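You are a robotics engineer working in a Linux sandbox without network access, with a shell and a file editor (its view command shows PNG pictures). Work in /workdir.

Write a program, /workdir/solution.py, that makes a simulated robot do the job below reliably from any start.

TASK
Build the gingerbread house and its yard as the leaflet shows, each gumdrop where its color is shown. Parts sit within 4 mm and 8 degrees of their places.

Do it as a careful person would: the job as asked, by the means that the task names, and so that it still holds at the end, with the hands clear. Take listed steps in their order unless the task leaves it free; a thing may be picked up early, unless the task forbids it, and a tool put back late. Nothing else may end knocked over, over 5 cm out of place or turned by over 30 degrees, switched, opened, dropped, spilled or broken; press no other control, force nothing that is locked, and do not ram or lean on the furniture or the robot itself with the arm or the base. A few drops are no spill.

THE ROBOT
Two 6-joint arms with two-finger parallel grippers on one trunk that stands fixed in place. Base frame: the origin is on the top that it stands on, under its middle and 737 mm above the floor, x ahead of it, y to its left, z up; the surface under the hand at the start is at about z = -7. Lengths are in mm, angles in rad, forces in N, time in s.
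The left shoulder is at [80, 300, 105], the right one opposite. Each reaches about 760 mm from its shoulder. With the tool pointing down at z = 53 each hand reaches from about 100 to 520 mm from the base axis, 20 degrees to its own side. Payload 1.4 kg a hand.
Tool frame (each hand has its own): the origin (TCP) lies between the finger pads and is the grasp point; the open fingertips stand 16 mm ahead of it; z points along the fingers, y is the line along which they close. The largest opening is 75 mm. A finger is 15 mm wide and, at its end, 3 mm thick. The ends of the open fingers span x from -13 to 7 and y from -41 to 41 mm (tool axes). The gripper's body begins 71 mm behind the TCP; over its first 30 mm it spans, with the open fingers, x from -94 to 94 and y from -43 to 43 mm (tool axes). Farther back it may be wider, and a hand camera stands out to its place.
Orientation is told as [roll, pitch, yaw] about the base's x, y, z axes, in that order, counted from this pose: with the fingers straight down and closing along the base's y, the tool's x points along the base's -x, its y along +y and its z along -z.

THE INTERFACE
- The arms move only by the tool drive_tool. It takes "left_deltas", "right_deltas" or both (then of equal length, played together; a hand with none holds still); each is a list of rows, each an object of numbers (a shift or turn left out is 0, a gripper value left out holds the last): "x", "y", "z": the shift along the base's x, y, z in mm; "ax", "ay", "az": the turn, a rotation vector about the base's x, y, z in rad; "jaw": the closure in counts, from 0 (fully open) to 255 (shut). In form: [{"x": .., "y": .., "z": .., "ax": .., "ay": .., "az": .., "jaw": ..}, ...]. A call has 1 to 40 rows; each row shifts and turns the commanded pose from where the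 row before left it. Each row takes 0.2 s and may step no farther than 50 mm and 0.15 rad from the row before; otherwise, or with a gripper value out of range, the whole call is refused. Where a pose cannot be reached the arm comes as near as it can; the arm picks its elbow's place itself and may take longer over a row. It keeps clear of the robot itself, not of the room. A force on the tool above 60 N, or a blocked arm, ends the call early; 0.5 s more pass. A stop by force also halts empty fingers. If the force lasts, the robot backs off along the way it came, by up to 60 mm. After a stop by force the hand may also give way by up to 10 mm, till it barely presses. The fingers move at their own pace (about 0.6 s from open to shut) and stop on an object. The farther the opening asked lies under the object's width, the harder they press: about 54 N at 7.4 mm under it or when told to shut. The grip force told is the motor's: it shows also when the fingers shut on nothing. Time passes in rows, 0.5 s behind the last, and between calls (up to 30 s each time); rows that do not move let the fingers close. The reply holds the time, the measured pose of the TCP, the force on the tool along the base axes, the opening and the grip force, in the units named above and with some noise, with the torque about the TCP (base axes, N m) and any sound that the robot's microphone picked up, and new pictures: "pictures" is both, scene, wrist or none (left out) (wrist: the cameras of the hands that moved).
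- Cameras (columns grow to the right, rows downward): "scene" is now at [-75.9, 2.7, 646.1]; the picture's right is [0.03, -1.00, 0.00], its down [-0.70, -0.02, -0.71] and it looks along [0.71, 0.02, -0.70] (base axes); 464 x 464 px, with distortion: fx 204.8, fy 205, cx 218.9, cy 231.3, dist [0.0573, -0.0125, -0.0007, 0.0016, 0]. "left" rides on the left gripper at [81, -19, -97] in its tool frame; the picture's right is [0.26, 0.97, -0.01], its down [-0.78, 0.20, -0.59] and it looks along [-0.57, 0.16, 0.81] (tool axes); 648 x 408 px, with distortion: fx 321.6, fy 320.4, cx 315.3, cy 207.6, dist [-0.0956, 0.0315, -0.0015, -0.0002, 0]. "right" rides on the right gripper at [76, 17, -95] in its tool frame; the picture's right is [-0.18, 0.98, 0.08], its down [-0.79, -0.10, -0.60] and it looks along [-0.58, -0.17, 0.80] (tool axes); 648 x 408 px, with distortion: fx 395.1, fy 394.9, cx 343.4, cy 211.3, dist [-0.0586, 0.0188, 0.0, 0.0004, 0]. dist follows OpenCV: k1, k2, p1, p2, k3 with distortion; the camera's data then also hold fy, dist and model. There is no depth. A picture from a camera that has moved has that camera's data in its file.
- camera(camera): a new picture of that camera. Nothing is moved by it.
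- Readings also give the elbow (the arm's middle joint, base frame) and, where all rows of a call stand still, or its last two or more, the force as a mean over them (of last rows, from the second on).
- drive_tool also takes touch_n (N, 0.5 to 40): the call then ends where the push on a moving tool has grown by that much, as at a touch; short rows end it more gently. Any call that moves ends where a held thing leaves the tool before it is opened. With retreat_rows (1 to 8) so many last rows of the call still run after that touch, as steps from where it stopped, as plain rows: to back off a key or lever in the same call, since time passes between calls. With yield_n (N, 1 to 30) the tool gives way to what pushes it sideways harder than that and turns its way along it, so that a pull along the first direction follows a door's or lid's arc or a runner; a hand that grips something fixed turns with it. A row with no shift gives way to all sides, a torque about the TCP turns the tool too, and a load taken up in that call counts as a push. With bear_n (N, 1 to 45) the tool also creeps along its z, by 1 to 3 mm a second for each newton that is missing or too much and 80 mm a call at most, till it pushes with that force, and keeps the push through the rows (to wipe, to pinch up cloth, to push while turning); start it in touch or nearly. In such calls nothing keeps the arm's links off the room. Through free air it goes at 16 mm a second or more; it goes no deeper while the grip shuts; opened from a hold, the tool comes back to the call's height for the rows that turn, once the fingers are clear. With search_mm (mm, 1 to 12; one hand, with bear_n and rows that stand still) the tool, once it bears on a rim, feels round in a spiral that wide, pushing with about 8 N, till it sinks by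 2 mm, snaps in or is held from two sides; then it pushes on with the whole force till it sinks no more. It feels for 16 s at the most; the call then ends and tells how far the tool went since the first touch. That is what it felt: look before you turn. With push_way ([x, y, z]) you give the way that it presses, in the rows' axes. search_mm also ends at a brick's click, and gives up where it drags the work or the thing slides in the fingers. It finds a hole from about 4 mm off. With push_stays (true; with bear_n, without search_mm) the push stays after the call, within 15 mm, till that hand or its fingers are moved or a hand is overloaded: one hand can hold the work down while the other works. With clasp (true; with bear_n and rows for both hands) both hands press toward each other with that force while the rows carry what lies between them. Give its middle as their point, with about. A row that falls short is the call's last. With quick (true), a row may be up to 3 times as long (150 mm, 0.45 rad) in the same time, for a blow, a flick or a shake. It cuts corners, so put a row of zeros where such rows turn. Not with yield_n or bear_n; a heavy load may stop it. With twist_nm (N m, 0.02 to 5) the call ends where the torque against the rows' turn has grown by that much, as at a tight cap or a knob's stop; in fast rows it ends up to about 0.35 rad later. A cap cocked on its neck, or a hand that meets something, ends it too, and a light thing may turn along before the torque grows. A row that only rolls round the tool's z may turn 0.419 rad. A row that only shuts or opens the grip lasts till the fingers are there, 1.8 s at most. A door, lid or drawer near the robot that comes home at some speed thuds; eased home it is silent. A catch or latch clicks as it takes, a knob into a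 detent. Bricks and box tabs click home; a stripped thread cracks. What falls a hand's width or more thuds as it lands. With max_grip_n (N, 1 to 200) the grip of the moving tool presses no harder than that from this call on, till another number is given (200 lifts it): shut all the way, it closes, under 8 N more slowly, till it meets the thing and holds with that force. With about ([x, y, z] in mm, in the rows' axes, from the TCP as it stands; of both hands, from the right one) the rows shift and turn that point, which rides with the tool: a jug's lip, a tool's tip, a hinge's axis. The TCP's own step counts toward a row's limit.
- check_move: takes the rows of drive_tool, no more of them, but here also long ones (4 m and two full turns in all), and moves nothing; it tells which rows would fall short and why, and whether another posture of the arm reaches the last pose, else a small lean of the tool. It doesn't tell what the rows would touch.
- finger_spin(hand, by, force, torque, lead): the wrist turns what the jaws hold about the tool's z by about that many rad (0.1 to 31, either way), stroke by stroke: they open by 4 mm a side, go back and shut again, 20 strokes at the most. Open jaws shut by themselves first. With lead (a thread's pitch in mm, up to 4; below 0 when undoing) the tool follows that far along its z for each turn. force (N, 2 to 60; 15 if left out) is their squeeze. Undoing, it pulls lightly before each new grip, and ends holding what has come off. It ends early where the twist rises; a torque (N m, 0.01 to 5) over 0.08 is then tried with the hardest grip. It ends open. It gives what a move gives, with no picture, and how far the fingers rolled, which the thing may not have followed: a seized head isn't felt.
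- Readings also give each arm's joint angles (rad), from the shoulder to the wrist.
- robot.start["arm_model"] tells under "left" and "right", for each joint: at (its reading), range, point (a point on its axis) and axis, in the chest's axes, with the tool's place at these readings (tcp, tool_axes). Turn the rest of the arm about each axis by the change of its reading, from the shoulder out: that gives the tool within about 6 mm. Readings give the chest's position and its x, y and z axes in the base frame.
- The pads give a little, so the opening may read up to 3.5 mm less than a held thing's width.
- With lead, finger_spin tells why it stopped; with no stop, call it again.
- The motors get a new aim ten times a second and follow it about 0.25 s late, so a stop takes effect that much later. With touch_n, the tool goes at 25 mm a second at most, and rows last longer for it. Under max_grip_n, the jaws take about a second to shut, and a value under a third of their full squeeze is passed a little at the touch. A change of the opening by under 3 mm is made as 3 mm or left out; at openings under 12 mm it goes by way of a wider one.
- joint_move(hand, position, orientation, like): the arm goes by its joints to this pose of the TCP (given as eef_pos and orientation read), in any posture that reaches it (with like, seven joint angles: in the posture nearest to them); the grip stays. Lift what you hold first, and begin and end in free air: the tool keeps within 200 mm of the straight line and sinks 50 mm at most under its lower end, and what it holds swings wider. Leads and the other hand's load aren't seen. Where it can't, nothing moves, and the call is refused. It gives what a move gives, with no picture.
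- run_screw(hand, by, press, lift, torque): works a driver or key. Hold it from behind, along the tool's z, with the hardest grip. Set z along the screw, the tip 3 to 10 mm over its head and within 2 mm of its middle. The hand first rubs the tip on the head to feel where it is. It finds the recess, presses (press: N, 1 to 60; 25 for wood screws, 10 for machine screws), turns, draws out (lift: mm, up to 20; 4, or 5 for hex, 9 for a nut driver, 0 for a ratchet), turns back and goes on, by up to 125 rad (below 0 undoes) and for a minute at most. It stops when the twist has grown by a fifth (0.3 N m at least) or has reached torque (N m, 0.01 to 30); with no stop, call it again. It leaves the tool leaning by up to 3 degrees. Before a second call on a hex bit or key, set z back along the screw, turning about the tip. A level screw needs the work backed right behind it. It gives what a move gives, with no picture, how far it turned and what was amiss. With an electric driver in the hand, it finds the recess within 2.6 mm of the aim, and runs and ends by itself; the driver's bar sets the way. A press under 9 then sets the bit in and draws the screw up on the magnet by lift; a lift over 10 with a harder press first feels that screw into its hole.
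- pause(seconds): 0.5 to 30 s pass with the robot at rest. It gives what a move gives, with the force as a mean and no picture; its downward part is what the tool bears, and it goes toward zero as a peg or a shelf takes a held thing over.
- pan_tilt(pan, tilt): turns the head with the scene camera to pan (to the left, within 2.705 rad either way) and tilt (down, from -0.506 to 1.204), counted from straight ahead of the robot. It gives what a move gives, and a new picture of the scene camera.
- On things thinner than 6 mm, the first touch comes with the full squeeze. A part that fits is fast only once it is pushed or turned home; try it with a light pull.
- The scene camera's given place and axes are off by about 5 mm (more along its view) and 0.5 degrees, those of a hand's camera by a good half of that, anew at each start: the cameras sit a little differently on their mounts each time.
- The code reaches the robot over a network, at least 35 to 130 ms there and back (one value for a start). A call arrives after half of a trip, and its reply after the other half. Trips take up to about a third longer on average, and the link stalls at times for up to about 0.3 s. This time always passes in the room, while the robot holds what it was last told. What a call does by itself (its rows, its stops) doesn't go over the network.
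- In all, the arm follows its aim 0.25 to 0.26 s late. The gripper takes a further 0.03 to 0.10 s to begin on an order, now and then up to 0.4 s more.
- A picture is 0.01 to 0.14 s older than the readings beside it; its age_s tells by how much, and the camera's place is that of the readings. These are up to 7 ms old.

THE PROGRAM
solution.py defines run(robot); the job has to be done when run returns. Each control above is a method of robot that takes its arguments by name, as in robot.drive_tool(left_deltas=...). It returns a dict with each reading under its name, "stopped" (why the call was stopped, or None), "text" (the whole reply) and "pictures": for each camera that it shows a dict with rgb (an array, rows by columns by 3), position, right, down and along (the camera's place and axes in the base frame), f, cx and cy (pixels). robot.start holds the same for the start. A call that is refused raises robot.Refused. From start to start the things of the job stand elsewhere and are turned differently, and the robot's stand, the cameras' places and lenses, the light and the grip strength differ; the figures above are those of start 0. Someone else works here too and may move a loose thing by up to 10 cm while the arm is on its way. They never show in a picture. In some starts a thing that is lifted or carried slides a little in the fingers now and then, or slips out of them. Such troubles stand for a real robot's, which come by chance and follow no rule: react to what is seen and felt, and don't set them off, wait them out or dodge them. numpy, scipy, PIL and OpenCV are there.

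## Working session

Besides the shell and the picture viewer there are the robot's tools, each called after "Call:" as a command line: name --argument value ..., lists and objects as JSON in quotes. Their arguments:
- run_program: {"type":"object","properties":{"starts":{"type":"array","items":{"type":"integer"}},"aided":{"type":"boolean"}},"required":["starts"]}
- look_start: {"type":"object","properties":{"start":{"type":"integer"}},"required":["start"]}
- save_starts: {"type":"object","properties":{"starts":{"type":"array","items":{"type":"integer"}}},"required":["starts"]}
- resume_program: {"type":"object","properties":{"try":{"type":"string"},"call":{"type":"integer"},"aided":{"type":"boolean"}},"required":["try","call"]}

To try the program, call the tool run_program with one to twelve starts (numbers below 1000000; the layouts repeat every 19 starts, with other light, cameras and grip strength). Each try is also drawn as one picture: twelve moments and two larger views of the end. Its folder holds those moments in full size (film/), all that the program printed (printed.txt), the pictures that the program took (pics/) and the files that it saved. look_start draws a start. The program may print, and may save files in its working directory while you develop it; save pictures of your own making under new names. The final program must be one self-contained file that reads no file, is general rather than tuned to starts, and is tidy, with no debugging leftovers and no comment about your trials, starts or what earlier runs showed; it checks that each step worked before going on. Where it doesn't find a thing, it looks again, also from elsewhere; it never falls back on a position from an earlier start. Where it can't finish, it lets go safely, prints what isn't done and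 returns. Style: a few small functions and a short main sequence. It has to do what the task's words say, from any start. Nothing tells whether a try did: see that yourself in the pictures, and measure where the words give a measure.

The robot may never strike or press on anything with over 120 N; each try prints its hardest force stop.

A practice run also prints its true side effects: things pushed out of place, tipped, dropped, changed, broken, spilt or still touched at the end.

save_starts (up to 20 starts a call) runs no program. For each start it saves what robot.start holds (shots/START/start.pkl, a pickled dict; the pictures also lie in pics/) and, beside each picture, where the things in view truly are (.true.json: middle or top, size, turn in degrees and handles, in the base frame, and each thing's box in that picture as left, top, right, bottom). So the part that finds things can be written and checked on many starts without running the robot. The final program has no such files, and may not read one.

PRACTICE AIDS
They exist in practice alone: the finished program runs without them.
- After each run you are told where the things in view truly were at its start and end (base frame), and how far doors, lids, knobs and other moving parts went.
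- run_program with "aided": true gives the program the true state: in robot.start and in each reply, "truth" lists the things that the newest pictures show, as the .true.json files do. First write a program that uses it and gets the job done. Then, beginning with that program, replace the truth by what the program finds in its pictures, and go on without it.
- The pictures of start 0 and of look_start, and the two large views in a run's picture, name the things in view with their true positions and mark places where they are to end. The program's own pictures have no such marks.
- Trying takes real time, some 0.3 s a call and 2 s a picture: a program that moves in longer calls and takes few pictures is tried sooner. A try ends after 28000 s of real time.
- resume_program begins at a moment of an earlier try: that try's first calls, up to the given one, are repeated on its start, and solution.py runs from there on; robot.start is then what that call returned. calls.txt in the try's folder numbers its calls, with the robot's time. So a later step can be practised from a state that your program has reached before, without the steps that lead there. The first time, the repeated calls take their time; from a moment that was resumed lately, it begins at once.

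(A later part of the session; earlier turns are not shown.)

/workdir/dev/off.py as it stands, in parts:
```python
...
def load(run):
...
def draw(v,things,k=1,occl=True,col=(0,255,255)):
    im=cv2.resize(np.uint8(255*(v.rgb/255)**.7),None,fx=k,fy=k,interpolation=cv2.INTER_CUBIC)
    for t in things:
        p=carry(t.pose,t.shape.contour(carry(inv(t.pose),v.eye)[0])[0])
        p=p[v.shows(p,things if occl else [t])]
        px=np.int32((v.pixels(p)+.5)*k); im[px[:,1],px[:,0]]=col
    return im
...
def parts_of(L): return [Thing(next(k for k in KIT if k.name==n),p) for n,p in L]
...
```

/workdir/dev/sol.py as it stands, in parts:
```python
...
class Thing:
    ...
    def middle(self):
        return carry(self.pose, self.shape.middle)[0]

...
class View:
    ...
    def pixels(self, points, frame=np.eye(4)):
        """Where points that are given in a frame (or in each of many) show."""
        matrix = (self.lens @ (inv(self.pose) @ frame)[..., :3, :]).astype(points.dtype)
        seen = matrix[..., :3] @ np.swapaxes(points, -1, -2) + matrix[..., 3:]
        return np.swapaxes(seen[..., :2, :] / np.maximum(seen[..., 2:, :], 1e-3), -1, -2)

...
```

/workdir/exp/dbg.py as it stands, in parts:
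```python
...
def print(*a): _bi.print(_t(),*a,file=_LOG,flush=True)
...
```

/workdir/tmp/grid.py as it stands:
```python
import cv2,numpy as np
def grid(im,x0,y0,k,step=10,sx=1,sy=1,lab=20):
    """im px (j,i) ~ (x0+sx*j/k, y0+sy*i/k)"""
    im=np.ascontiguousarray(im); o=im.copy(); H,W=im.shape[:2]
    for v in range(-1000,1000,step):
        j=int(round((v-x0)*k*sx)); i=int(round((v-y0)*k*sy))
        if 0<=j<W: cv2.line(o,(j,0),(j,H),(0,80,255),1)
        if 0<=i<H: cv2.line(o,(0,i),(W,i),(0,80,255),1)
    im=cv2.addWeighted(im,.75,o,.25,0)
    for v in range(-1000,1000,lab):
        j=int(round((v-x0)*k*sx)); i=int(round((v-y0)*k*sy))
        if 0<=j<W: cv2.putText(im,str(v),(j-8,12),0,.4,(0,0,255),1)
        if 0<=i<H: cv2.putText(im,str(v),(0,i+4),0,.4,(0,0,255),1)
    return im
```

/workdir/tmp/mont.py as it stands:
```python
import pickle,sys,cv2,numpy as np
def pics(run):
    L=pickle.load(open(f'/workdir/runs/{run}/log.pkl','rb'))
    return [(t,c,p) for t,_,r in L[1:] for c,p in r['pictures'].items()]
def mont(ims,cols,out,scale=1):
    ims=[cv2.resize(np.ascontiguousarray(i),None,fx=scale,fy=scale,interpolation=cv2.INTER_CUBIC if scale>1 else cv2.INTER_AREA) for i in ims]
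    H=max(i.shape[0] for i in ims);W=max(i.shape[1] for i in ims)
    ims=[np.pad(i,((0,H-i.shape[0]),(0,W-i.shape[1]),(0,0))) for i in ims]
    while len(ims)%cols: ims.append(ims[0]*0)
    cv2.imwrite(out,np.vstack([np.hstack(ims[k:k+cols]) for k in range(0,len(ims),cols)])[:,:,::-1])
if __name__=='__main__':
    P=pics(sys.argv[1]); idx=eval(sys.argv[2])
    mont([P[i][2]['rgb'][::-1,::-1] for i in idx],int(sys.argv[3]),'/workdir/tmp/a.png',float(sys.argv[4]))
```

```bash
cd /workdir; cut -c1-250 runs/022_start45/log.txt | grep -v "^  File\|^    " ; tail -12 runs/022_start39/log.txt; for s in 39 8 56; do grep -A8 "INSPECT red" runs/022_start$s/log.txt | grep grip;  grep -A8 "INSPECT pump" runs/022_start$s/log.txt | grep grip; grep "Trying\|STOP\|SOUND\|False" runs/022_start$s/log.txt; done
```

```text
[75] FOUND 17 pictures 30 chimney [-110.6 -269.9   11.6]
[77] leaflet (3, 5, 4, 6)
[82] INSPECT gable [ 56.6 219.3  44.8] moved 0.9 tilt 0 q0.58 m0.63
[82]   PLAN left cost 0.5 to [69.3  0.   0. ] hold [-0.  -5.1 90.8] tilts 30 30
[87]    judge 1 (0.6 -0.3 -0.0 | 0.0 -0.0 0.6) q0.57 m0.61
[93]    grip 5.3 22.5
[100]    held 2 (1.2 2.3 2.2 | 0.4 -0.0 0.0) q0.66 m0.63
[106]    held 2 (-0.4 -0.2 -0.5 | 0.0 0.0 -0.1) q0.65 m0.65
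[114]    lower -0.6,-0.6,6.5/0 0.5,-0.2,2.8/-1 0.7,0.2,-0.6/0
[118]    judge 2 (-0.1 0.3 0.2 | 0.2 -0.3 -0.0) q0.66 m0.62
[118]   SITS gable True [ 0.1  0.3 -0.4] tilt 0.5 yaw 0.1
[123] INSPECT gable [158.7 229.3  44.2] moved 0.9 tilt 0 q0.56 m0.67
[123]   PLAN left cost 0.7 to [-11.7   0.    0. ] hold [-0.   5.1 90.8] tilts 30 30
[127]    judge 1 (-1.6 -0.6 -0.0 | 0.0 -0.0 0.5) q0.62 m0.50
[136]    grip 5.3 21.9
[143]    held 2 (-0.3 -0.1 2.5 | 0.2 0.1 -0.0) q0.64 m0.66
[150]    held 2 (0.8 1.1 -0.0 | 0.5 0.0 0.1) q0.66 m0.68
[153]    held 2 (-0.2 -0.0 0.3 | -0.1 0.0 -0.1) q0.68 m0.67
[161]    lower 0.4,-1.1,8.6/0 -0.2,-0.8,4.6/0 -0.0,-0.5,4.3/0 W0.5,0.3,1.5/-1 1.0,0.7,-0.1/0
[165]    judge 2 (-0.0 0.2 0.0 | 0.2 -0.2 0.1) q0.64 m0.66
[165]   SITS gable True [ 0.7  0.6 -0.1] tilt 0.4 yaw 0.1
[170] INSPECT wall [ -9.8 226.7  22.8] moved 1.1 tilt 0 q0.53 m0.42
[170]   PLAN right cost 0.8 to [ 28.8 -38.9   0. ] hold [ 0.   6.2 62.8] tilts 30 30
[176]    judge 1 (-1.0 0.3 0.0 | -0.0 -0.0 -0.3) q0.72 m0.45
[183]    grip 5.0 22.7
[190]    held 2 (0.2 0.2 2.6 | 0.0 -0.5 -0.1) q0.54 m0.56
[194]    held 2 (0.2 0.4 1.2 | 0.0 -0.4 -0.1) q0.50 m0.43
[207]    lower -0.6,0.1,40.3/-0 -0.7,-0.1,35.1/-0 -0.6,-0.2,30.5/0 -0.1,0.4,27.0/1 0.3,0.2,24.4/-0 -0.6,-0.2,21.1/1 -0.6,-0.0,18.4/0 -0.5,-0.6,15.5/0 -0.4,-0.2,11.1/0 -0.8,-0.4,5.5/-0 0.9,-0.1,1.7/1 1.4,0.7,1.7/2
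[211]    judge 2 (-0.4 -0.0 -1.4 | -0.6 0.3 -0.2) q0.53 m-0.05
[211]   SITS wall True [0.9 0.9 0.3] tilt 0.4 yaw 0.0
[216] INSPECT wall [-46.2 222.9  22.9] moved 1.5 tilt 0 q0.56 m0.42
[216]   PLAN left cost 0.5 to [28.8 38.9  0. ] hold [-0.   4.5 59.7] tilts 20 20
[220]    judge 1 (1.0 -0.3 -0.0 | 0.0 -0.0 -0.2) q0.52 m0.41
[225]    grip 5.0 21.9
[232]    held 2 (0.9 1.0 2.4 | -0.0 0.2 -0.0) q0.61 m0.45
[238]    held 2 (-0.1 -0.2 -0.8 | -0.0 -0.0 -0.0) q0.55 m0.32
[252]    lower 0.2,-0.2,40.8/-0 -0.2,0.1,36.7/0 -0.3,0.0,33.1/1 0.7,-0.6,30.7/-0 0.5,-0.6,28.1/-0 0.3,-0.1,25.7/-0 -0.2,-0.1,22.0/1 0.1,-0.4,17.0/1 -0.1,0.1,12.3/0 -0.6,0.5,7.8/0 0.1,0.2,3.6/-1 -0.2,-0.0,1.2/0 0.5,-0.3,0.1/1
[256]    judge 2 (-0.1 -0.2 -0.4 | 0.6 0.2 -0.0) q0.54 m-0.35
[261] INSPECT wall [29.5 37.3 30.6] moved 1.2 tilt 0 q0.61 m0.37
[261]   SITS wall True [ 0.6 -1.5 -1.2] tilt 0.1 yaw -0.4
[265] INSPECT roof [ -49.3 -208.8    9.7] moved 0.9 tilt 0 q0.76 m0.78
[265]   PLAN left cost 1.4 to [28.8 32.6 76. ] hold [ 4.8  4.8 24.9] tilts 40 29
[271]    judge 1 (0.9 -0.7 -0.0 | 0.0 0.0 0.0) q0.55 m0.55
[280]    grip 17.4 18.8
[287]    held 2 (0.2 1.5 -0.0 | -1.4 1.1 1.5) q0.41 m0.35
[291]    held 2 (0.1 0.2 -0.2 | -0.7 0.3 0.4) q0.49 m0.20
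[296]    lower 0.2,-0.0,7.9/1 0.2,0.2,5.4/-0 -0.0,0.4,1.8/0 0.6,-0.4,0.0/0
[300]    judge 2 (0.4 0.0 -0.4 | -0.8 0.3 0.0) q0.57 m0.37
[300]   SITS roof True [ 1.1 -0.3 -0.5] tilt 0.9 yaw 0.2
[305] INSPECT roof [  40.5 -225.6    9.4] moved 0.9 tilt 0 q0.76 m0.77
[305]   PLAN right cost 0.8 to [ 28.8 -32.6  76. ] hold [ 1.4 -0.4 25. ] tilts 0 42
[309]    judge 1 (0.5 -1.3 0.0 | 0.0 0.0 0.1) q0.81 m0.71
[315]    grip 17.4 19.1
[322]    held 2 (0.1 0.7 0.7 | 2.4 -0.4 0.0) q0.52 m0.67
[325]    held 2 (0.5 0.4 -0.4 | 0.7 -0.5 -0.3) q0.53 m0.59
[331]    lower 0.1,-0.7,5.2/-1 0.3,-0.1,3.2/0 1.9,0.4,2.1/1 W1.3,0.7,1.4/-0 1.1,1.0,1.4/1
[335]    judge 2 (-0.5 -1.0 -1.5 | 0.2 0.2 0.8) q0.67 m0.52
[335]   SITS roof True [ 0.7 -0.  -0.2] tilt 0.8 yaw 0.5
[340] INSPECT ridge [ 125.  -212.1    5.4] moved 6.4 tilt 0 q0.60 m0.53
[340]   PLAN right cost 2.4 to [28.8  0.  96.1] hold [ 1.7 -0.  20.8] tilts 20 20
[344]    judge 1 (0.1 1.0 0.0 | -0.0 0.0 0.2) q0.66 m0.47
[352]    grip 21.0 15.1
[359]    held 2 (-0.9 1.2 0.1 | 1.0 0.2 -0.3) q0.72 m0.59
[363]    held 2 (0.2 0.4 -0.0 | 0.3 -0.0 0.1) q0.78 m0.38
[369]    lower 0.3,0.4,12.0/-0 0.7,0.3,8.4/1 -0.1,-0.4,4.6/0 -0.2,-0.3,0.2/0 0.3,0.1,0.2/3
[373]    judge 2 (0.0 -0.2 0.2 | 0.3 0.4 -0.1) q0.78 m0.27
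[373]   SITS ridge True [ 0.4 -0.1  0.4] tilt 0.4 yaw -0.2
[378] INSPECT chimney [-111.4 -269.8   12.6] moved 1.3 tilt 0 q0.45 m0.52
[378]   PLAN right cost 0.4 to [28.8  0.  93.6] hold [-1.2 -4.4 33.7] tilts 20 20
[382]    judge 1 (0.3 -0.3 -0.0 | -0.0 0.0 0.0) q0.38 m0.33
[387]    grip 18.2 7.2
[394]    held 2 (-0.5 1.0 3.2 | 0.4 0.6 0.1) q0.60 m0.06
[397]    held 2 (-0.3 0.3 -0.6 | -0.0 0.4 -0.0) q0.46 m0.00
[402]    lower 0.1,0.0,11.0/0 -0.0,-0.3,6.4/0 -0.1,0.3,2.4/0 0.5,0.2,0.5/1
[406]    judge 2 (-0.5 0.3 -0.5 | -0.1 -0.1 0.0) q0.52 m0.28
[406]   SITS chimney True [-0.1  0.5  0. ] tilt 0.4 yaw -59.9
[411] INSPECT fence [ 50.  366.7   7.6] moved 0.2 tilt 0 q0.61 m0.56
[411]   PLAN left cost 0.7 to [-88.7  79.    0. ] hold [ 0.   3.6 31.6] tilts 10 10
[416]    judge 1 (-0.1 -1.2 0.0 | 0.0 -0.0 -0.0) q0.57 m0.58
[422]    grip 5.0 22.2
[429]    held 2 (-0.3 -0.1 1.4 | 0.2 0.1 -0.0) q0.55 m0.71
[432]    held 2 (0.1 0.2 -0.4 | -0.0 0.0 -0.0) q0.60 m0.70
[438]    lower -0.4,0.9,7.5/0 -0.5,0.6,3.9/-1 0.5,-0.6,0.9/1 0.5,-0.6,0.5/3
[442]    judge 2 (0.0 0.0 -0.5 | -0.0 -0.4 -0.2) q0.61 m0.67
[442]   SITS fence True [ 0.4 -0.5  0. ] tilt 0.8 yaw -0.1
[447] INSPECT fence [117.4 373.6   8.4] moved 1.3 tilt 0 q0.59 m0.57
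[447]   PLAN left cost 0.7 to [-88.7 -79.    0. ] hold [ 0.   3.6 31.6] tilts 10 10
[451]    judge 1 (-0.2 0.5 0.0 | 0.0 0.0 0.3) q0.52 m0.48
[463]    grip 5.0 22.3
[471]    held 2 (-2.0 -0.8 -0.1 | -0.6 0.0 -0.0) q0.63 m0.56
[477]    held 2 (1.5 0.1 0.9 | 0.5 0.0 0.1) q0.59 m0.61
[486]    lower -0.1,-0.9,7.0/-0 0.7,-1.0,4.0/1 0.3,-0.9,3.6/-0 W0.9,-1.1,4.2/0 0.4,-1.0,1.8/0 0.4,-1.0,1.4/3
[490]    judge 2 (0.1 1.0 -1.5 | -0.1 -0.6 -0.4) q0.60 m0.60
[490]   SITS fence True [ 0.3  0.1 -0.1] tilt 1.0 yaw -0.5
[495] INSPECT tree [  4.7 366.1  27.8] moved 1.0 tilt 0 q0.51 m0.55
[495]   PLAN left cost 0.3 to [ 28.8 100.2   0. ] hold [ 0.   4.5 45.7] tilts 20 20
[499]    judge 1 (0.2 0.2 -0.0 | 0.0 0.0 -0.2) q0.48 m0.54
[504]    grip 5.0 22.8
[512]    held 2 (-0.1 0.4 1.6 | 0.1 -0.0 -0.0) q0.50 m0.60
[515]    held 2 (-0.2 -0.2 0.1 | -0.3 0.0 0.1) q0.56 m0.59
[521]    lower 0.0,-0.2,7.6/0 0.5,0.2,3.8/1 -0.1,-0.0,0.8/2 -0.1,-0.3,1.0/3
[525]    judge 2 (0.7 0.4 -0.6 | 0.2 -0.5 -0.2) q0.54 m0.65
[525]   SITS tree True [0.2 0.2 0.4] tilt 0.5 yaw 0.0
[530] INSPECT tree [-78.8 390.5  26.6] moved 0.8 tilt 0 q0.53 m0.59
[530]   PLAN right cost 1.7 to [  28.8 -100.2    0. ] hold [-0.  -8.8 54.8] tilts 60 60
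[536]    judge 1 (2.7 -0.2 0.1 | 0.0 -0.0 0.0) q0.51 m0.44
[543]    grip 5.3 22.2
[551]    held 2 (0.5 -0.0 2.0 | 0.3 0.0 -0.0) q0.51 m0.61
[556]    held 2 (-0.7 0.9 0.2 | 0.1 0.0 0.1) q0.52 m0.61
[559]    held 2 (-0.3 0.4 -0.0 | 0.3 0.0 -0.0) q0.53 m0.62
[568]    lower -0.0,-0.6,7.3/0 -0.4,0.6,4.2/-0 -0.2,0.3,0.4/0 -0.0,0.5,0.4/2
[572]    judge 2 (-0.1 0.2 -0.2 | 0.1 -0.1 -0.1) q0.52 m0.52
[572]   SITS tree True [-0.3  0.4  0.2] tilt 0.4 yaw -0.3
[579] INSPECT pumpkin [  -2.8 -341.4    5.8] moved 1.6 tilt 0 q0.49 m0.59
[579]   PLAN right cost 0.7 to [-43.5 -78.9   0. ] hold [ 0.2 -0.6 22.6] tilts 10 10
[584]    judge 1 (0.4 -0.2 -0.0 | -0.0 0.0 -0.0) q0.48 m0.59
[592]    grip 28.0 3.9
[599]    held 2 (-0.0 0.9 0.3 | -0.2 -0.1 -0.0) q0.52 m0.02
[602]    held 2 (0.1 -0.3 0.1 | -0.3 -0.1 -0.0) q0.49 m-0.00
[606]    lower 0.2,-1.1,4.1/0 0.9,0.2,1.8/-0 0.6,0.1,0.4/1
[610]    judge 2 (-0.1 0.2 -0.5 | 0.3 -0.2 -0.0) q0.45 m0.46
[610]   SITS pumpkin True [ 0.5  0.3 -0.1] tilt 0.3 yaw 0.2
[615] INSPECT red gumdrop [ 182.2 -367.5    1.5] moved 0.6 tilt 0 q0.65 m0.73
[615]   PLAN right cost 1.2 to [-48.2  19.2   0. ] hold [ 0.2  0.9 24. ] tilts 10 10
[619]    judge 1 (0.1 -0.1 -0.0 | -0.0 0.0 0.0) q0.51 m0.54
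[626]    grip 11.8 7.0
[628] Trying again: the fingers missed the red gumdrop.
[632] INSPECT red gumdrop [ 181.5 -366.8    2.2] moved 1.3 tilt 0 q0.45 m0.59
[632]   PLAN right cost 1.2 to [-48.2  19.2   0. ] hold [-0.5  0.8 24. ] tilts 10 10
[636]    judge 1 (0.2 -0.5 0.0 | 0.0 0.0 -0.0) q0.32 m0.32
[643]    grip 11.5 4.9
[645] Trying again: the fingers missed the red gumdrop.
[649] INSPECT red gumdrop [ 182.5 -367.7    0.9] moved 1.6 tilt 4 q0.47 m0.64
[649]   PLAN right cost 1.3 to [-48.2  19.2   0. ] hold [ 0.8  0.5 24. ] tilts 11 10
[653]    judge 1 (0.2 -0.2 -0.0 | -0.0 -0.0 0.0) q0.40 m0.31
[663]    grip 11.5 5.2
[665] Trying again: the fingers missed the red gumdrop.
[670] INSPECT red gumdrop [ 183.1 -368.8    1.4] moved 1.2 tilt 4 q0.47 m0.58
[670]   PLAN right cost 1.2 to [-48.2  19.2   0. ] hold [ 0.8  0.5 24. ] tilts 11 10
[674]    judge 1 (0.7 0.4 -0.0 | -0.0 0.0 -0.0) q0.37 m0.32
[683]    grip 11.5 4.7
[685] Trying again: the fingers missed the red gumdrop.
[690] INSPECT red gumdrop [ 185.1 -368.6    0.6] moved 1.5 tilt 4 q0.47 m0.63
[690]   PLAN right cost 1.3 to [-48.2  19.2   0. ] hold [ 0.8  0.5 24. ] tilts 11 10
[695]    judge 1 (-0.0 -0.6 0.0 | -0.0 0.0 -0.0) q0.36 m0.30
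[704]    grip 11.2 5.3
[706] Trying again: the fingers missed the red gumdrop.
[711] INSPECT red gumdrop [ 186.3 -369.5    0.5] moved 1.3 tilt 4 q0.49 m0.63
[711]   PLAN right cost 1.3 to [-48.2  19.2   0. ] hold [ 0.8  0.5 24. ] tilts 11 10
[715]    judge 1 (0.2 -0.8 0.0 | -0.0 -0.0 -0.0) q0.35 m0.30
[722]    grip 11.2 5.3
[724] Trying again: the fingers missed the red gumdrop.
[729] INSPECT red gumdrop [ 188.2 -370.9    1. ] moved 1.9 tilt 0 q0.49 m0.61
[729]   PLAN right cost 1.3 to [-48.2  19.2   0. ] hold [ 0.8  0.5 24. ] tilts 10 10
[733]    judge 1 (0.6 -0.9 -0.0 | -0.0 -0.0 -0.0) q0.34 m0.27
[738]    grip 11.2 5.2
[740] Trying again: the fingers missed the red gumdrop.
[744] INSPECT red gumdrop [ 188.2 -373.2    1.3] moved 1.6 tilt 0 q0.40 m0.58
[744]   PLAN right cost 1.3 to [-48.2  19.2   0. ] hold [-0.5 -0.8 24. ] tilts 10 10
[748]    judge 1 (0.6 0.4 0.0 | -0.0 -0.0 -0.0) q0.31 m0.37
[754]    grip 11.5 5.5
[756] Trying again: the fingers missed the red gumdrop.
[760] INSPECT red gumdrop [ 189.8 -371.2    0.9] moved 2.0 tilt 0 q0.45 m0.58
[760]   PLAN right cost 1.3 to [-48.2  19.2   0. ] hold [ 0.8  0.5 24. ] tilts 10 10
[764]    judge 1 (0.4 -0.7 0.0 | -0.0 -0.0 -0.0) q0.27 m0.22
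[764] Trying again: the red gumdrop isn't where it was.
[768] INSPECT red gumdrop [ 186.8 -373.4    2.9] moved 4.3 tilt 0 q0.36 m0.55
[768]   PLAN right cost 1.2 to [-48.2  19.2   0. ] hold [-0.5  0.8 24. ] tilts 10 10
[772]    judge 1 (0.0 -0.0 -0.0 | -0.0 -0.0 -0.0) q0.13 m0.24
[772] Trying again: the red gumdrop isn't where it was.
[776] INSPECT red gumdrop [ 187.8 -371.     2.1] moved 2.7 tilt 0 q0.41 m0.56
[776]   PLAN right cost 1.2 to [-48.2  19.2   0. ] hold [ 0.5  0.8 24. ] tilts 10 10
[780]    judge 1 (0.1 0.1 -0.0 | -0.0 0.0 0.0) q0.30 m0.24
[786]    grip 9.2 8.4
[788] Trying again: the fingers missed the red gumdrop.
[792] INSPECT red gumdrop [ 190.  -371.4    1.6] moved 2.2 tilt 0 q0.39 m0.35
[792]   PLAN right cost 1.2 to [-48.2  19.2   0. ] hold [ 0.5  0.8 24. ] tilts 10 10
[796]    judge 1 (0.5 -0.7 -0.0 | -0.0 -0.0 0.0) q0.33 m0.07
[803]    grip 6.7 51.8
[805] Trying again: the fingers missed the red gumdrop.
[805] Stopped: the red gumdrop doesn't get to its place.
[806] END pictures 190 cpu 79 time 1457.7
  File "solution.py", line 1295, in refind
    best = max(search.judge(part.pose, RESTING), search.within(*box), key=lambda thing: thing.merit)
                                                 ~~~~~~~~~~~~~^^^^^^
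  File "solution.py", line 837, in within
    frames = self.climb(self.best(self.guesses(low, high, loose), 30, points // 2), loose, (9, 3, 7), points)
                                  ~~~~~~~~~~~~^^^^^^^^^^^^^^^^^^
  File "solution.py", line 784, in guesses
    chosen = RANDOM.choice(len(spots), count, p=votes / votes.sum())
  File "numpy/random/_generator.pyx", line 864, in numpy.random._generator.Generator.choice
ValueError: a must be a positive integer unless no samples are taken

[783] END pictures 189 cpu 73 time None
[766]    grip 14.7 4.9
[728]    grip 28.2 6.3
[775] Trying again: can't see how the red gumdrop sits in the fingers.
[734]    grip 14.6 7.0
[700]    grip 27.3 8.1
[334]   SITS roof False [ 3.7 -0.2 -0. ] tilt 0.6 yaw 0.0
[340]   SITS roof False [ 3.2 -0.4 -0.4] tilt 0.6 yaw 0.0
[743] Trying again: can't see how the red gumdrop sits in the fingers.
[766]    grip 14.3 6.4
[730]    grip 27.2 5.7
[222]   SITS wall False [ 1.3  2.6 -1.7] tilt 0.2 yaw 0.1
[265]   SITS wall False [ 0.9  2.9 -2.6] tilt 0.1 yaw -0.1
[775] Trying again: can't see how the red gumdrop sits in the fingers.
```

View /workdir/runs/022_start45/film.png

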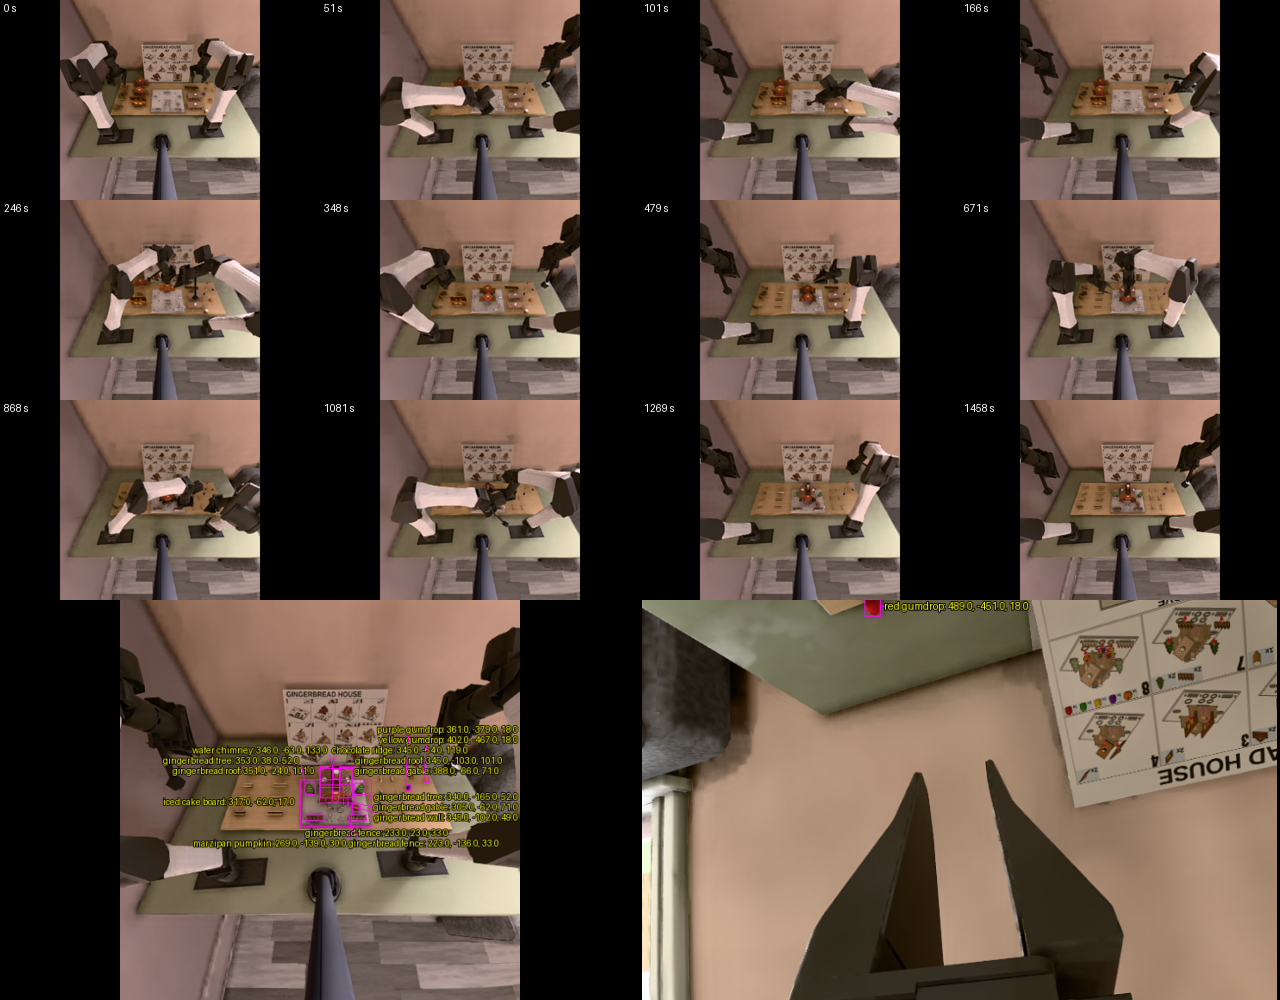

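```bash
cd /workdir && export OMP_NUM_THREADS=1; for s in 39 8 56; do grep -A5 "INSPECT red" runs/022_start$s/log.txt | cut -c1-150; done; cat > tmp/t25.py <<'EOF'
import sys; sys.path[:0]=['dev','tmp']
from off import *
rows=[]
for run in ('022_start45','022_start39','022_start8','022_start56'):
    B,S,V=load(run); o=[]
    for i,s in enumerate(S):
        if s['tag'].endswith('red gumdrop') and len(o)<6:
            v=V(i); v.pose=s['pose']; t=parts_of([s['found']] if 'found' in s else [p for p in s['parts'] if p[0]=='red gumdrop'])[0]
            o.append(cv2.getRectSubPix(draw(v,[t],3),(210,210),tuple(map(float,3*v.pixels(t.middle[None])[0]))))
    rows.append(np.hstack(o+[o[0]*0]*(6-len(o))))
    if run.endswith('45'):
        for n in (625,626,627): r=B.D[5][n-1]; print(r[:3],r[3]['text'][:700] if n==626 else r[3]['time'])
cv2.imwrite('tmp/a.png',np.vstack(rows)[...,::-1])
EOF
python3 tmp/t25.py
```

```text
[754] INSPECT red gumdrop [ -85.4 -374.7    1.4] moved 1.1 tilt 0 q0.54 m0.70
[754]   PLAN right cost 1.2 to [-48.2  19.2   0. ] hold [-0.8  0.5 24. ] tilts 10 10
[758]    judge 1 (-0.2 -0.3 0.0 | -0.0 0.0 -0.0) q0.54 m0.60
[766]    grip 14.7 4.9
[775]    held 2 (-0.1 -0.7 1.3 | -0.0 0.2 -0.1) q0.28 m-0.03
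[775] Trying again: can't see how the red gumdrop sits in the fingers.
[724] INSPECT red gumdrop [ 122.4 -370.5    2.7] moved 7.3 tilt 0 q0.58 m0.75
[724]   PLAN right cost 1.1 to [-48.2  19.2   0. ] hold [ 1. -0. 24.] tilts 10 10
[729]    judge 1 (0.4 -0.5 0.0 | -0.0 0.0 -0.0) q0.44 m0.38
[734]    grip 14.6 7.0
[743]    held 2 (-1.6 1.0 4.5 | -5.9 -10.0 0.0) q0.21 m0.01
[743] Trying again: can't see how the red gumdrop sits in the fingers.
[756] INSPECT red gumdrop [ 151.8 -295.3    2.9] moved 1.9 tilt 0 q0.49 m0.68
[756]   PLAN right cost 1.2 to [-48.2  19.2   0. ] hold [ 0.2  0.9 24. ] tilts 10 10
[761]    judge 1 (0.3 0.0 -0.0 | -0.0 0.0 0.0) q0.48 m0.48
[766]    grip 14.3 6.4
[775]    held 2 (-6.0 3.4 3.9 | 21.9 38.5 -0.3) q0.24 m0.00
[775] Trying again: can't see how the red gumdrop sits in the fingers.
('drive_tool', 'take red gumdrop', {}) 1119.1
('drive_tool', 'take red gumdrop', {'max_grip_n': 4.5}) time: 1120.7
left_eef_pos: [318.7, 340.4, 279.2]
left_orientation: [-0.004, -0.655, 0.159]
left_wrist_force: [-0.1, 0.7, -0.3]
left_mean force: [0.09, -0.24, -0.1]
left_ft_torque: [0.0, -0.06, -0.02]
left_opening: 17.1
left_grip_force: 0.1
left_joint angles: [-0.157, -0.305, 0.0, 1.531, 1.264, 1.567, 0.002]
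left_elbow: [1.0, 291.0, 357.0]
right_eef_pos: [480.9, -437.7, 31.0]
right_orientation: [-0.047, 0.154, -2.152]
right_wrist_force: [-1.5, 0.5, 1.4]
right_mean force: [0.58, -0.16, 0.36]
right_ft_torque: [-0.02, 0.02, -0.03]
right_opening: 11.8
right_grip_force: 7.0
right_joint angles: [-0.473, 0.707, 0.0, 1.278, 1.189, 1.412, 1.672]
right_elbow: [230.0, -386.8, 306.0]
right joints allow a
('drive_tool', 'take red gumdrop', {'max_grip_n': 20}) 1121.6
```

View /workdir/tmp/a.png

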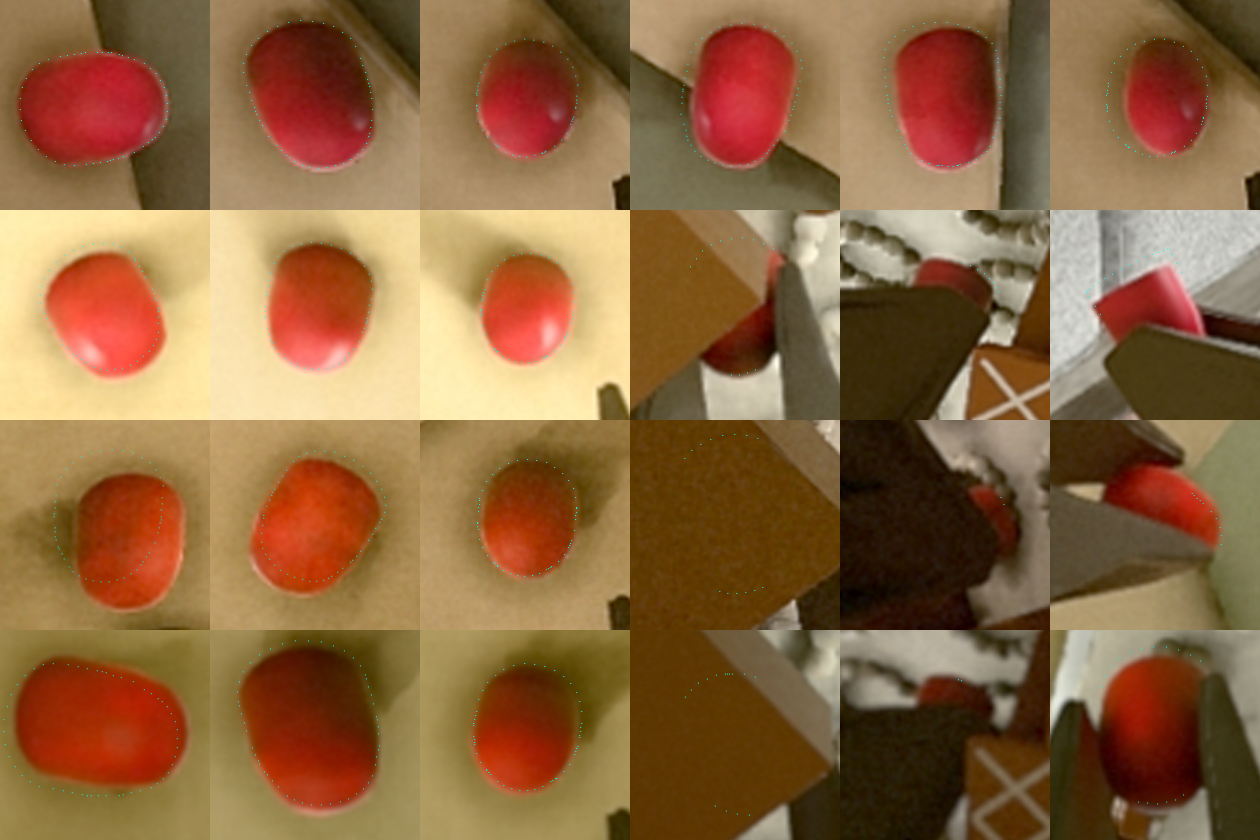

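```bash
cd /workdir; sed -n 624,628p runs/022_start45/calls.txt | cut -c1-200; cat > solution.py <<'EOF'
import numpy as np
def run(robot):
    def jaws(o,f,n=0):
        r=robot.drive_tool(right_deltas=[{"jaw":255*(1-o/75)}]+[{}]*n,max_grip_n=f); return r
    jaws(24,1)
    for o,f in [(15,1),(15,2),(14,2),(14,3),(13,2),(13,3),(0,1),(0,2),(14,4.5),(13,4.5),(0,3)]:
        r=jaws(o,f); a=[(r['right_opening'],r['right_grip_force'])]
        for _ in range(3):
            r=robot.pause(seconds=1); a.append((r['right_opening'],r['right_grip_force']))
        r=jaws(22,f); print(o,f,a,r['right_opening'])
EOF
```

```text
624 1118.2 s drive_tool
625 1119.1 s drive_tool
626 1120.7 s drive_tool
627 1121.6 s drive_tool
628 1123.8 s drive_tool
```

Call:
resume_program --try "022_start45" --call 625 --aided true

```text
start 45: the program ran to its end; ended at 1193 s after 56 calls; force stops 0; side effects: the hand isn't clear of ginger red; picture: runs/023_start45/film.png
truly, at the start (base frame, mm): gingerbread gable middle [388.0, 158.0, 63.0], turned 85.0 degrees; gingerbread wall middle [285.0, 166.0, 41.0], turned 81.0 degrees; gingerbread fence middle [390.0, 306.0, 25.0], turned 100.0 degrees; gingerbread tree middle [262.0, 339.0, 44.0], turned 87.0 degrees; gingerbread roof middle [254.0, -271.0, 27.0], turned 89.0 degrees; gingerbread gable middle [491.0, 160.0, 63.0], turned 95.0 degrees; gingerbread wall middle [320.0, 169.0, 41.0], turned 90.0 degrees; gingerbread fence middle [459.0, 310.0, 25.0], turned 73.0 degrees; gingerbread tree middle [344.0, 309.0, 44.0], turned 87.0 degrees; gingerbread roof middle [344.0, -294.0, 27.0], turned 91.0 degrees; chocolate ridge middle [431.0, -284.0, 22.0], turned 82.0 degrees; wafer chimney middle [188.0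, -329.0, 30.0], turned 130.0 degrees; red gumdrop middle [480.0, -445.0, 18.0], turned -43.0 degrees; yellow gumdrop middle [402.0, -467.0, 18.0], turned -4.0 degrees; purple gumdrop middle [361.0, -379.0, 18.0], turned 143.0 degrees; marzipan pumpkin middle [294.0, -407.0, 22.0], turned 162.0 degrees
truly, at the end (base frame, mm): gingerbread gable middle [388.0, -66.0, 71.0], turned 87.0 degrees; gingerbread fence middle [233.0, 23.0, 33.0], turned 87.0 degrees; gingerbread tree middle [340.0, -165.0, 52.0], turned 86.0 degrees; gingerbread roof middle [351.0, -24.0, 101.0], turned 177.0 degrees; gingerbread gable middle [305.0, -62.0, 71.0], turned 87.0 degrees; gingerbread wall middle [345.0, -102.0, 49.0], turned -3.0 degrees; gingerbread fence middle [223.0, -136.0, 33.0], turned -93.0 degrees; gingerbread tree middle [353.0, 38.0, 52.0], turned -93.0 degrees; gingerbread roof middle [345.0, -103.0, 101.0], turned 177.0 degrees; chocolate ridge middle [346.0, -64.0, 119.0], turned -4.0 degrees; wafer chimney middle [346.0, -63.0, 133.0], turned -165.0 degrees; red gumdrop middle [481.0, -445.0, 18.0], turned -44.0 degrees; yellow gumdrop middle [402.0, -467.0, 18.0], turned -4.0 degrees; purple gumdrop middle [361.0, -379.0, 18.0], turned 143.0 degrees; marzipan pumpkin middle [269.0, -139.0, 30.0], turned -141.0 degrees; gingerbread house leaflet middle [623.0, -80.0, 129.0], turned -93.0 degrees
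15 1 [(14.3, 6.4), (13.7, 3.4), (13.7, 3.1), (13.7, 3.7)] 21.6
15 2 [(14.8, 1.3), (14.8, 0.8), (14.8, 0.5), (14.8, 0.8)] 21.8
14 2 [(13.2, 6.8), (12.9, 4.8), (12.9, 4.5), (12.9, 4.2)] 21.8
14 3 [(14.8, 0.0), (14.8, 0.1), (14.8, 0.1), (14.8, 0.1)] 21.8
13 2 [(13.4, 2.3), (13.4, 2.9), (13.4, 2.2), (13.4, 2.1)] 22.4
13 3 [(12.9, 3.7), (12.9, 3.9), (12.9, 3.5), (12.9, 3.6)] 22.1
0 1 [(13.4, 2.0), (13.4, 2.4), (13.4, 1.8), (13.4, 2.3)] 22.4
0 2 [(12.9, 3.4), (12.9, 3.2), (12.9, 3.2), (12.9, 3.7)] 22.1
14 4.5 [(14.8, 0.0), (14.8, 0.1), (14.8, 0.1), (14.8, 0.1)] 21.8
13 4.5 [(12.6, 4.2), (12.6, 4.1), (12.6, 4.3), (12.6, 3.2)] 21.6
0 3 [(12.6, 4.3), (12.6, 4.1), (12.6, 4.5), (12.6, 4.1)] 21.6
```

```bash
cd /workdir; cat > solution.py <<'EOF'
import numpy as np
def run(robot):
    def jaws(o,f,n=0):
        r=robot.drive_tool(right_deltas=[{"jaw":255*(1-o/75)}]+[{}]*n,max_grip_n=f); return r
    t=jaws(26,1)['time']
    for f in [1,1,1,2,1,2,1,3,1,3,1,4.5,1,4.5,1]:
        r=jaws(0,f); a=[round(r['time']-t,1),(r['right_opening'],r['right_grip_force'])]
        r=robot.pause(seconds=1); a.append((r['right_opening'],r['right_grip_force']))
        t=jaws(26,f)['time']; print(f,*a)
EOF
```

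```text
(no output)
```

Call:
resume_program --try "022_start45" --call 625 --aided true

```text
start 45: the program ran to its end; ended at 1182 s after 46 calls; force stops 0; side effects: ginger red broken; the hand isn't clear of ginger red; picture: runs/024_start45/film.png
truly, at the start (base frame, mm): gingerbread gable middle [388.0, 158.0, 63.0], turned 85.0 degrees; gingerbread wall middle [285.0, 166.0, 41.0], turned 81.0 degrees; gingerbread fence middle [390.0, 306.0, 25.0], turned 100.0 degrees; gingerbread tree middle [262.0, 339.0, 44.0], turned 87.0 degrees; gingerbread roof middle [254.0, -271.0, 27.0], turned 89.0 degrees; gingerbread gable middle [491.0, 160.0, 63.0], turned 95.0 degrees; gingerbread wall middle [320.0, 169.0, 41.0], turned 90.0 degrees; gingerbread fence middle [459.0, 310.0, 25.0], turned 73.0 degrees; gingerbread tree middle [344.0, 309.0, 44.0], turned 87.0 degrees; gingerbread roof middle [344.0, -294.0, 27.0], turned 91.0 degrees; chocolate ridge middle [431.0, -284.0, 22.0], turned 82.0 degrees; wafer chimney middle [188.0, -329.0, 30.0], turned 130.0 degrees; red gumdrop middle [480.0, -445.0, 18.0], turned -43.0 degrees; yellow gumdrop middle [402.0, -467.0, 18.0], turned -4.0 degrees; purple gumdrop middle [361.0, -379.0, 18.0], turned 143.0 degrees; marzipan pumpkin middle [294.0, -407.0, 22.0], turned 162.0 degrees
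truly, at the end (base frame, mm): gingerbread gable middle [388.0, -66.0, 71.0], turned 87.0 degrees; gingerbread fence middle [233.0, 23.0, 33.0], turned 87.0 degrees; gingerbread tree middle [340.0, -165.0, 52.0], turned 86.0 degrees; gingerbread roof middle [351.0, -24.0, 101.0], turned 177.0 degrees; gingerbread gable middle [305.0, -62.0, 71.0], turned 87.0 degrees; gingerbread wall middle [345.0, -102.0, 49.0], turned -3.0 degrees; gingerbread fence middle [223.0, -136.0, 33.0], turned -93.0 degrees; gingerbread tree middle [353.0, 38.0, 52.0], turned -93.0 degrees; gingerbread roof middle [345.0, -103.0, 101.0], turned 177.0 degrees; chocolate ridge middle [346.0, -64.0, 119.0], turned -4.0 degrees; wafer chimney middle [346.0, -63.0, 133.0], turned -165.0 degrees; red gumdrop middle [481.0, -445.0, 18.0], turned -43.0 degrees; yellow gumdrop middle [402.0, -467.0, 18.0], turned -4.0 degrees; purple gumdrop middle [361.0, -379.0, 18.0], turned 143.0 degrees; marzipan pumpkin middle [269.0, -139.0, 30.0], turned -141.0 degrees; gingerbread house leaflet middle [623.0, -80.0, 129.0], turned -93.0 degrees
1 1.5 (14.3, 3.2) (14.3, 2.5)
1 1.4 (14.6, 2.1) (14.6, 1.8)
1 1.5 (13.4, 3.5) (13.4, 4.0)
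2 1.7 (14.0, 2.2) (14.0, 2.6)
1 1.6 (13.4, 3.6) (13.4, 3.0)
2 1.6 (13.4, 4.0) (13.4, 3.9)
1 1.5 (13.7, 1.7) (13.7, 1.7)
3 1.4 (11.8, 9.0) (11.2, 5.8)
1 1.8 (11.2, 5.6) (11.2, 5.4)
3 1.7 (11.8, 2.7) (11.8, 2.8)
1 1.5 (10.1, 12.1) (6.2, 31.4)
4.5 2.0 (6.2, 51.7) (6.7, 6.9)
1 1.9 (6.2, 19.9) (6.2, 19.8)
4.5 1.9 (6.2, 51.7) (6.7, 7.3)
1 2.0 (6.2, 19.9) (6.2, 20.7)
```

```bash
cd /workdir; cat > solution.py <<'EOF'
import numpy as np
def run(robot):
    def jaws(o,n=0):
        rows=[{"jaw":255*(1-o/75)}]+[{}]*n
        return robot.drive_tool(right_deltas=rows,left_deltas=rows,max_grip_n=200)
    t=jaws(26)['time']
    for o in [18,17,16.5,16,15.5,15,14.5,14,14,14,15,16,13.5,13.5,14,15,13,13,14,15,12.5,14,15,12,14]:
        r=jaws(o); a=[round(r['time']-t,1),(r['right_opening'],r['right_grip_force'])]
        r=robot.pause(seconds=1); a+=[(r['right_opening'],r['right_grip_force']),'L',r['left_opening'],r['left_grip_force']]
        r=jaws(23); t=r['time']; print(o,*a,r['right_opening'])
EOF
```

```text
(no output)
```

Call:
resume_program --try "022_start45" --call 625 --aided true

```text
start 45: the program ran to its end; ended at 1211 s after 76 calls; force stops 0; side effects: ginger red broken; the hand isn't clear of ginger red; picture: runs/025_start45/film.png
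truly, at the start (base frame, mm): gingerbread gable middle [388.0, 158.0, 63.0], turned 85.0 degrees; gingerbread wall middle [285.0, 166.0, 41.0], turned 81.0 degrees; gingerbread fence middle [390.0, 306.0, 25.0], turned 100.0 degrees; gingerbread tree middle [262.0, 339.0, 44.0], turned 87.0 degrees; gingerbread roof middle [254.0, -271.0, 27.0], turned 89.0 degrees; gingerbread gable middle [491.0, 160.0, 63.0], turned 95.0 degrees; gingerbread wall middle [320.0, 169.0, 41.0], turned 90.0 degrees; gingerbread fence middle [459.0, 310.0, 25.0], turned 73.0 degrees; gingerbread tree middle [344.0, 309.0, 44.0], turned 87.0 degrees; gingerbread roof middle [344.0, -294.0, 27.0], turned 91.0 degrees; chocolate ridge middle [431.0, -284.0, 22.0], turned 82.0 degrees; wafer chimney middle [188.0, -329.0, 30.0], turned 130.0 degrees; red gumdrop middle [480.0, -445.0, 18.0], turned -43.0 degrees; yellow gumdrop middle [402.0, -467.0, 18.0], turned -4.0 degrees; purple gumdrop middle [361.0, -379.0, 18.0], turned 143.0 degrees; marzipan pumpkin middle [294.0, -407.0, 22.0], turned 162.0 degrees
truly, at the end (base frame, mm): gingerbread gable middle [388.0, -66.0, 71.0], turned 87.0 degrees; gingerbread fence middle [233.0, 23.0, 33.0], turned 87.0 degrees; gingerbread tree middle [340.0, -165.0, 52.0], turned 86.0 degrees; gingerbread roof middle [351.0, -24.0, 101.0], turned 177.0 degrees; gingerbread gable middle [305.0, -62.0, 71.0], turned 87.0 degrees; gingerbread wall middle [345.0, -102.0, 49.0], turned -3.0 degrees; gingerbread fence middle [223.0, -136.0, 33.0], turned -93.0 degrees; gingerbread tree middle [353.0, 38.0, 52.0], turned -93.0 degrees; gingerbread roof middle [345.0, -103.0, 101.0], turned 177.0 degrees; chocolate ridge middle [346.0, -64.0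, 119.0], turned -4.0 degrees; wafer chimney middle [346.0, -63.0, 133.0], turned -165.0 degrees; red gumdrop middle [480.0, -445.0, 18.0], turned -44.0 degrees; yellow gumdrop middle [402.0, -467.0, 18.0], turned -4.0 degrees; purple gumdrop middle [361.0, -379.0, 18.0], turned 143.0 degrees; marzipan pumpkin middle [269.0, -139.0, 30.0], turned -141.0 degrees; gingerbread house leaflet middle [623.0, -80.0, 129.0], turned -93.0 degrees
18 0.9 (17.9, 0.1) (17.9, 0.1) L 18.2 0.0 23.0
17 1.0 (16.8, 0.0) (16.8, 0.2) L 17.1 0.1 23.0
16.5 1.0 (16.8, 0.0) (16.8, 0.1) L 16.2 0.1 23.0
16 0.9 (16.0, 0.2) (16.0, 0.1) L 16.2 0.0 23.0
15.5 5.5 (16.0, 0.2) (16.0, 0.2) L 15.1 0.0 23.0
15 1.0 (15.1, 1.0) (15.1, 1.1) L 15.1 0.2 23.2
14.5 0.9 (14.6, 2.2) (14.6, 2.5) L 14.0 0.1 22.7
14 1.0 (14.3, 3.5) (14.3, 3.3) L 14.0 0.1 23.2
14 0.9 (11.8, 6.2) (14.6, 0.1) L 14.0 0.1 22.7
14 0.9 (13.7, 0.1) (13.7, 0.2) L 14.0 0.0 22.7
15 1.0 (14.6, 0.1) (14.6, 0.0) L 15.1 0.1 22.7
16 1.0 (15.7, 0.1) (15.7, 0.1) L 16.2 0.1 22.7
13.5 0.8 (13.7, 0.0) (13.7, 0.0) L 13.2 0.1 22.7
13.5 0.9 (13.7, 0.1) (13.7, 0.0) L 13.2 0.1 22.7
14 1.0 (13.7, 0.0) (13.7, 0.1) L 14.0 0.1 22.7
15 1.0 (14.6, 0.0) (14.6, 0.0) L 15.1 0.1 22.7
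13 0.9 (12.9, 0.8) (12.9, 1.0) L 13.2 0.1 22.7
13 0.9 (12.9, 0.7) (12.9, 1.0) L 13.2 0.0 23.0
14 1.0 (14.0, 0.0) (14.0, 0.2) L 14.0 0.0 23.0
15 1.1 (15.1, 0.0) (15.1, 0.0) L 15.1 0.0 23.0
12.5 1.1 (11.2, 5.4) (11.2, 5.7) L 12.0 0.0 23.2
14 0.9 (14.3, 0.0) (14.3, 0.0) L 14.0 0.0 23.2
15 1.0 (15.4, 0.1) (15.4, 0.1) L 15.1 0.0 23.2
12 1.1 (10.6, 5.9) (10.6, 6.4) L 12.0 0.0 22.7
14 0.9 (13.7, 0.0) (13.7, 0.1) L 14.0 0.0 22.7
```

```bash
cd /workdir; cat > solution.py <<'EOF'
import numpy as np
def run(robot):
    def jaws(o,f,n=0):
        r=robot.drive_tool(right_deltas=[{"jaw":255*(1-o/75)}]+[{}]*n,max_grip_n=f); return r
    for k in range(8):
      a=[]
      for o in (26,22,24,20):
        t=jaws(o,1)['time']
        r=jaws(0,1); a+=['|',round(r['time']-t,1),r['right_opening'],r['right_grip_force']]
        r=robot.pause(seconds=1); a+=[r['right_opening'],r['right_grip_force']]
        if r['right_opening']<12.1: break
      print(*a)
      if r['right_opening']<12.1: break
    jaws(24,1)
EOF
```

```text
(no output)
```

Call:
resume_program --try "022_start45" --call 625 --aided true

```text
start 45: the program ran to its end; ended at 1147 s after 22 calls; force stops 0; side effects: ginger red broken; the hand isn't clear of ginger red; picture: runs/026_start45/film.png
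truly, at the start (base frame, mm): gingerbread gable middle [388.0, 158.0, 63.0], turned 85.0 degrees; gingerbread wall middle [285.0, 166.0, 41.0], turned 81.0 degrees; gingerbread fence middle [390.0, 306.0, 25.0], turned 100.0 degrees; gingerbread tree middle [262.0, 339.0, 44.0], turned 87.0 degrees; gingerbread roof middle [254.0, -271.0, 27.0], turned 89.0 degrees; gingerbread gable middle [491.0, 160.0, 63.0], turned 95.0 degrees; gingerbread wall middle [320.0, 169.0, 41.0], turned 90.0 degrees; gingerbread fence middle [459.0, 310.0, 25.0], turned 73.0 degrees; gingerbread tree middle [344.0, 309.0, 44.0], turned 87.0 degrees; gingerbread roof middle [344.0, -294.0, 27.0], turned 91.0 degrees; chocolate ridge middle [431.0, -284.0, 22.0], turned 82.0 degrees; wafer chimney middle [188.0, -329.0, 30.0], turned 130.0 degrees; red gumdrop middle [480.0, -445.0, 18.0], turned -43.0 degrees; yellow gumdrop middle [402.0, -467.0, 18.0], turned -4.0 degrees; purple gumdrop middle [361.0, -379.0, 18.0], turned 143.0 degrees; marzipan pumpkin middle [294.0, -407.0, 22.0], turned 162.0 degrees
truly, at the end (base frame, mm): gingerbread gable middle [388.0, -66.0, 71.0], turned 87.0 degrees; gingerbread fence middle [233.0, 23.0, 33.0], turned 87.0 degrees; gingerbread tree middle [340.0, -165.0, 52.0], turned 86.0 degrees; gingerbread roof middle [351.0, -24.0, 101.0], turned 177.0 degrees; gingerbread gable middle [305.0, -62.0, 71.0], turned 87.0 degrees; gingerbread wall middle [345.0, -102.0, 49.0], turned -3.0 degrees; gingerbread fence middle [223.0, -136.0, 33.0], turned -93.0 degrees; gingerbread tree middle [353.0, 38.0, 52.0], turned -93.0 degrees; gingerbread roof middle [345.0, -103.0, 101.0], turned 177.0 degrees; chocolate ridge middle [346.0, -64.0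, 119.0], turned -4.0 degrees; wafer chimney middle [346.0, -63.0, 133.0], turned -165.0 degrees; red gumdrop middle [480.0, -445.0, 18.0], turned -42.0 degrees; yellow gumdrop middle [402.0, -467.0, 18.0], turned -4.0 degrees; purple gumdrop middle [361.0, -379.0, 18.0], turned 143.0 degrees; marzipan pumpkin middle [269.0, -139.0, 30.0], turned -141.0 degrees; gingerbread house leaflet middle [623.0, -80.0, 129.0], turned -93.0 degrees
| 1.5 14.3 3.2 14.3 2.5 | 1.2 13.2 8.2 12.3 4.1 | 1.5 12.3 4.6 12.3 4.7 | 1.1 13.4 1.2 13.4 1.5
| 1.8 12.3 5.0 12.3 4.1 | 1.3 12.6 2.1 12.6 2.4 | 1.3 11.2 8.5 6.2 18.0
```

```bash
cd /workdir; cat > solution.py <<'EOF'
import numpy as np
def run(robot):
    def jaws(o):
        return robot.drive_tool(right_deltas=[{"jaw":255*(1-o/75)}],max_grip_n=200)
    for w in (15,14.5,14.3,14,14,14,13.7,13.7,13.4,13.4,13,13,12.6,12.2):
      a=[]
      for o in (26,19,22,20):
        o=jaws(o)['right_opening']; goal=o-round(o-w)
        r=jaws(goal+.28); a+=['|','%.1f:'%goal,r['right_opening'],r['right_grip_force']]
        r=robot.drive_tool(right_deltas=[{'z':.2},{'z':-.2},{}]); a+=[r['right_opening'],r['right_grip_force']]
      print(*a)
    jaws(24)
EOF
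```

```text
(no output)
```

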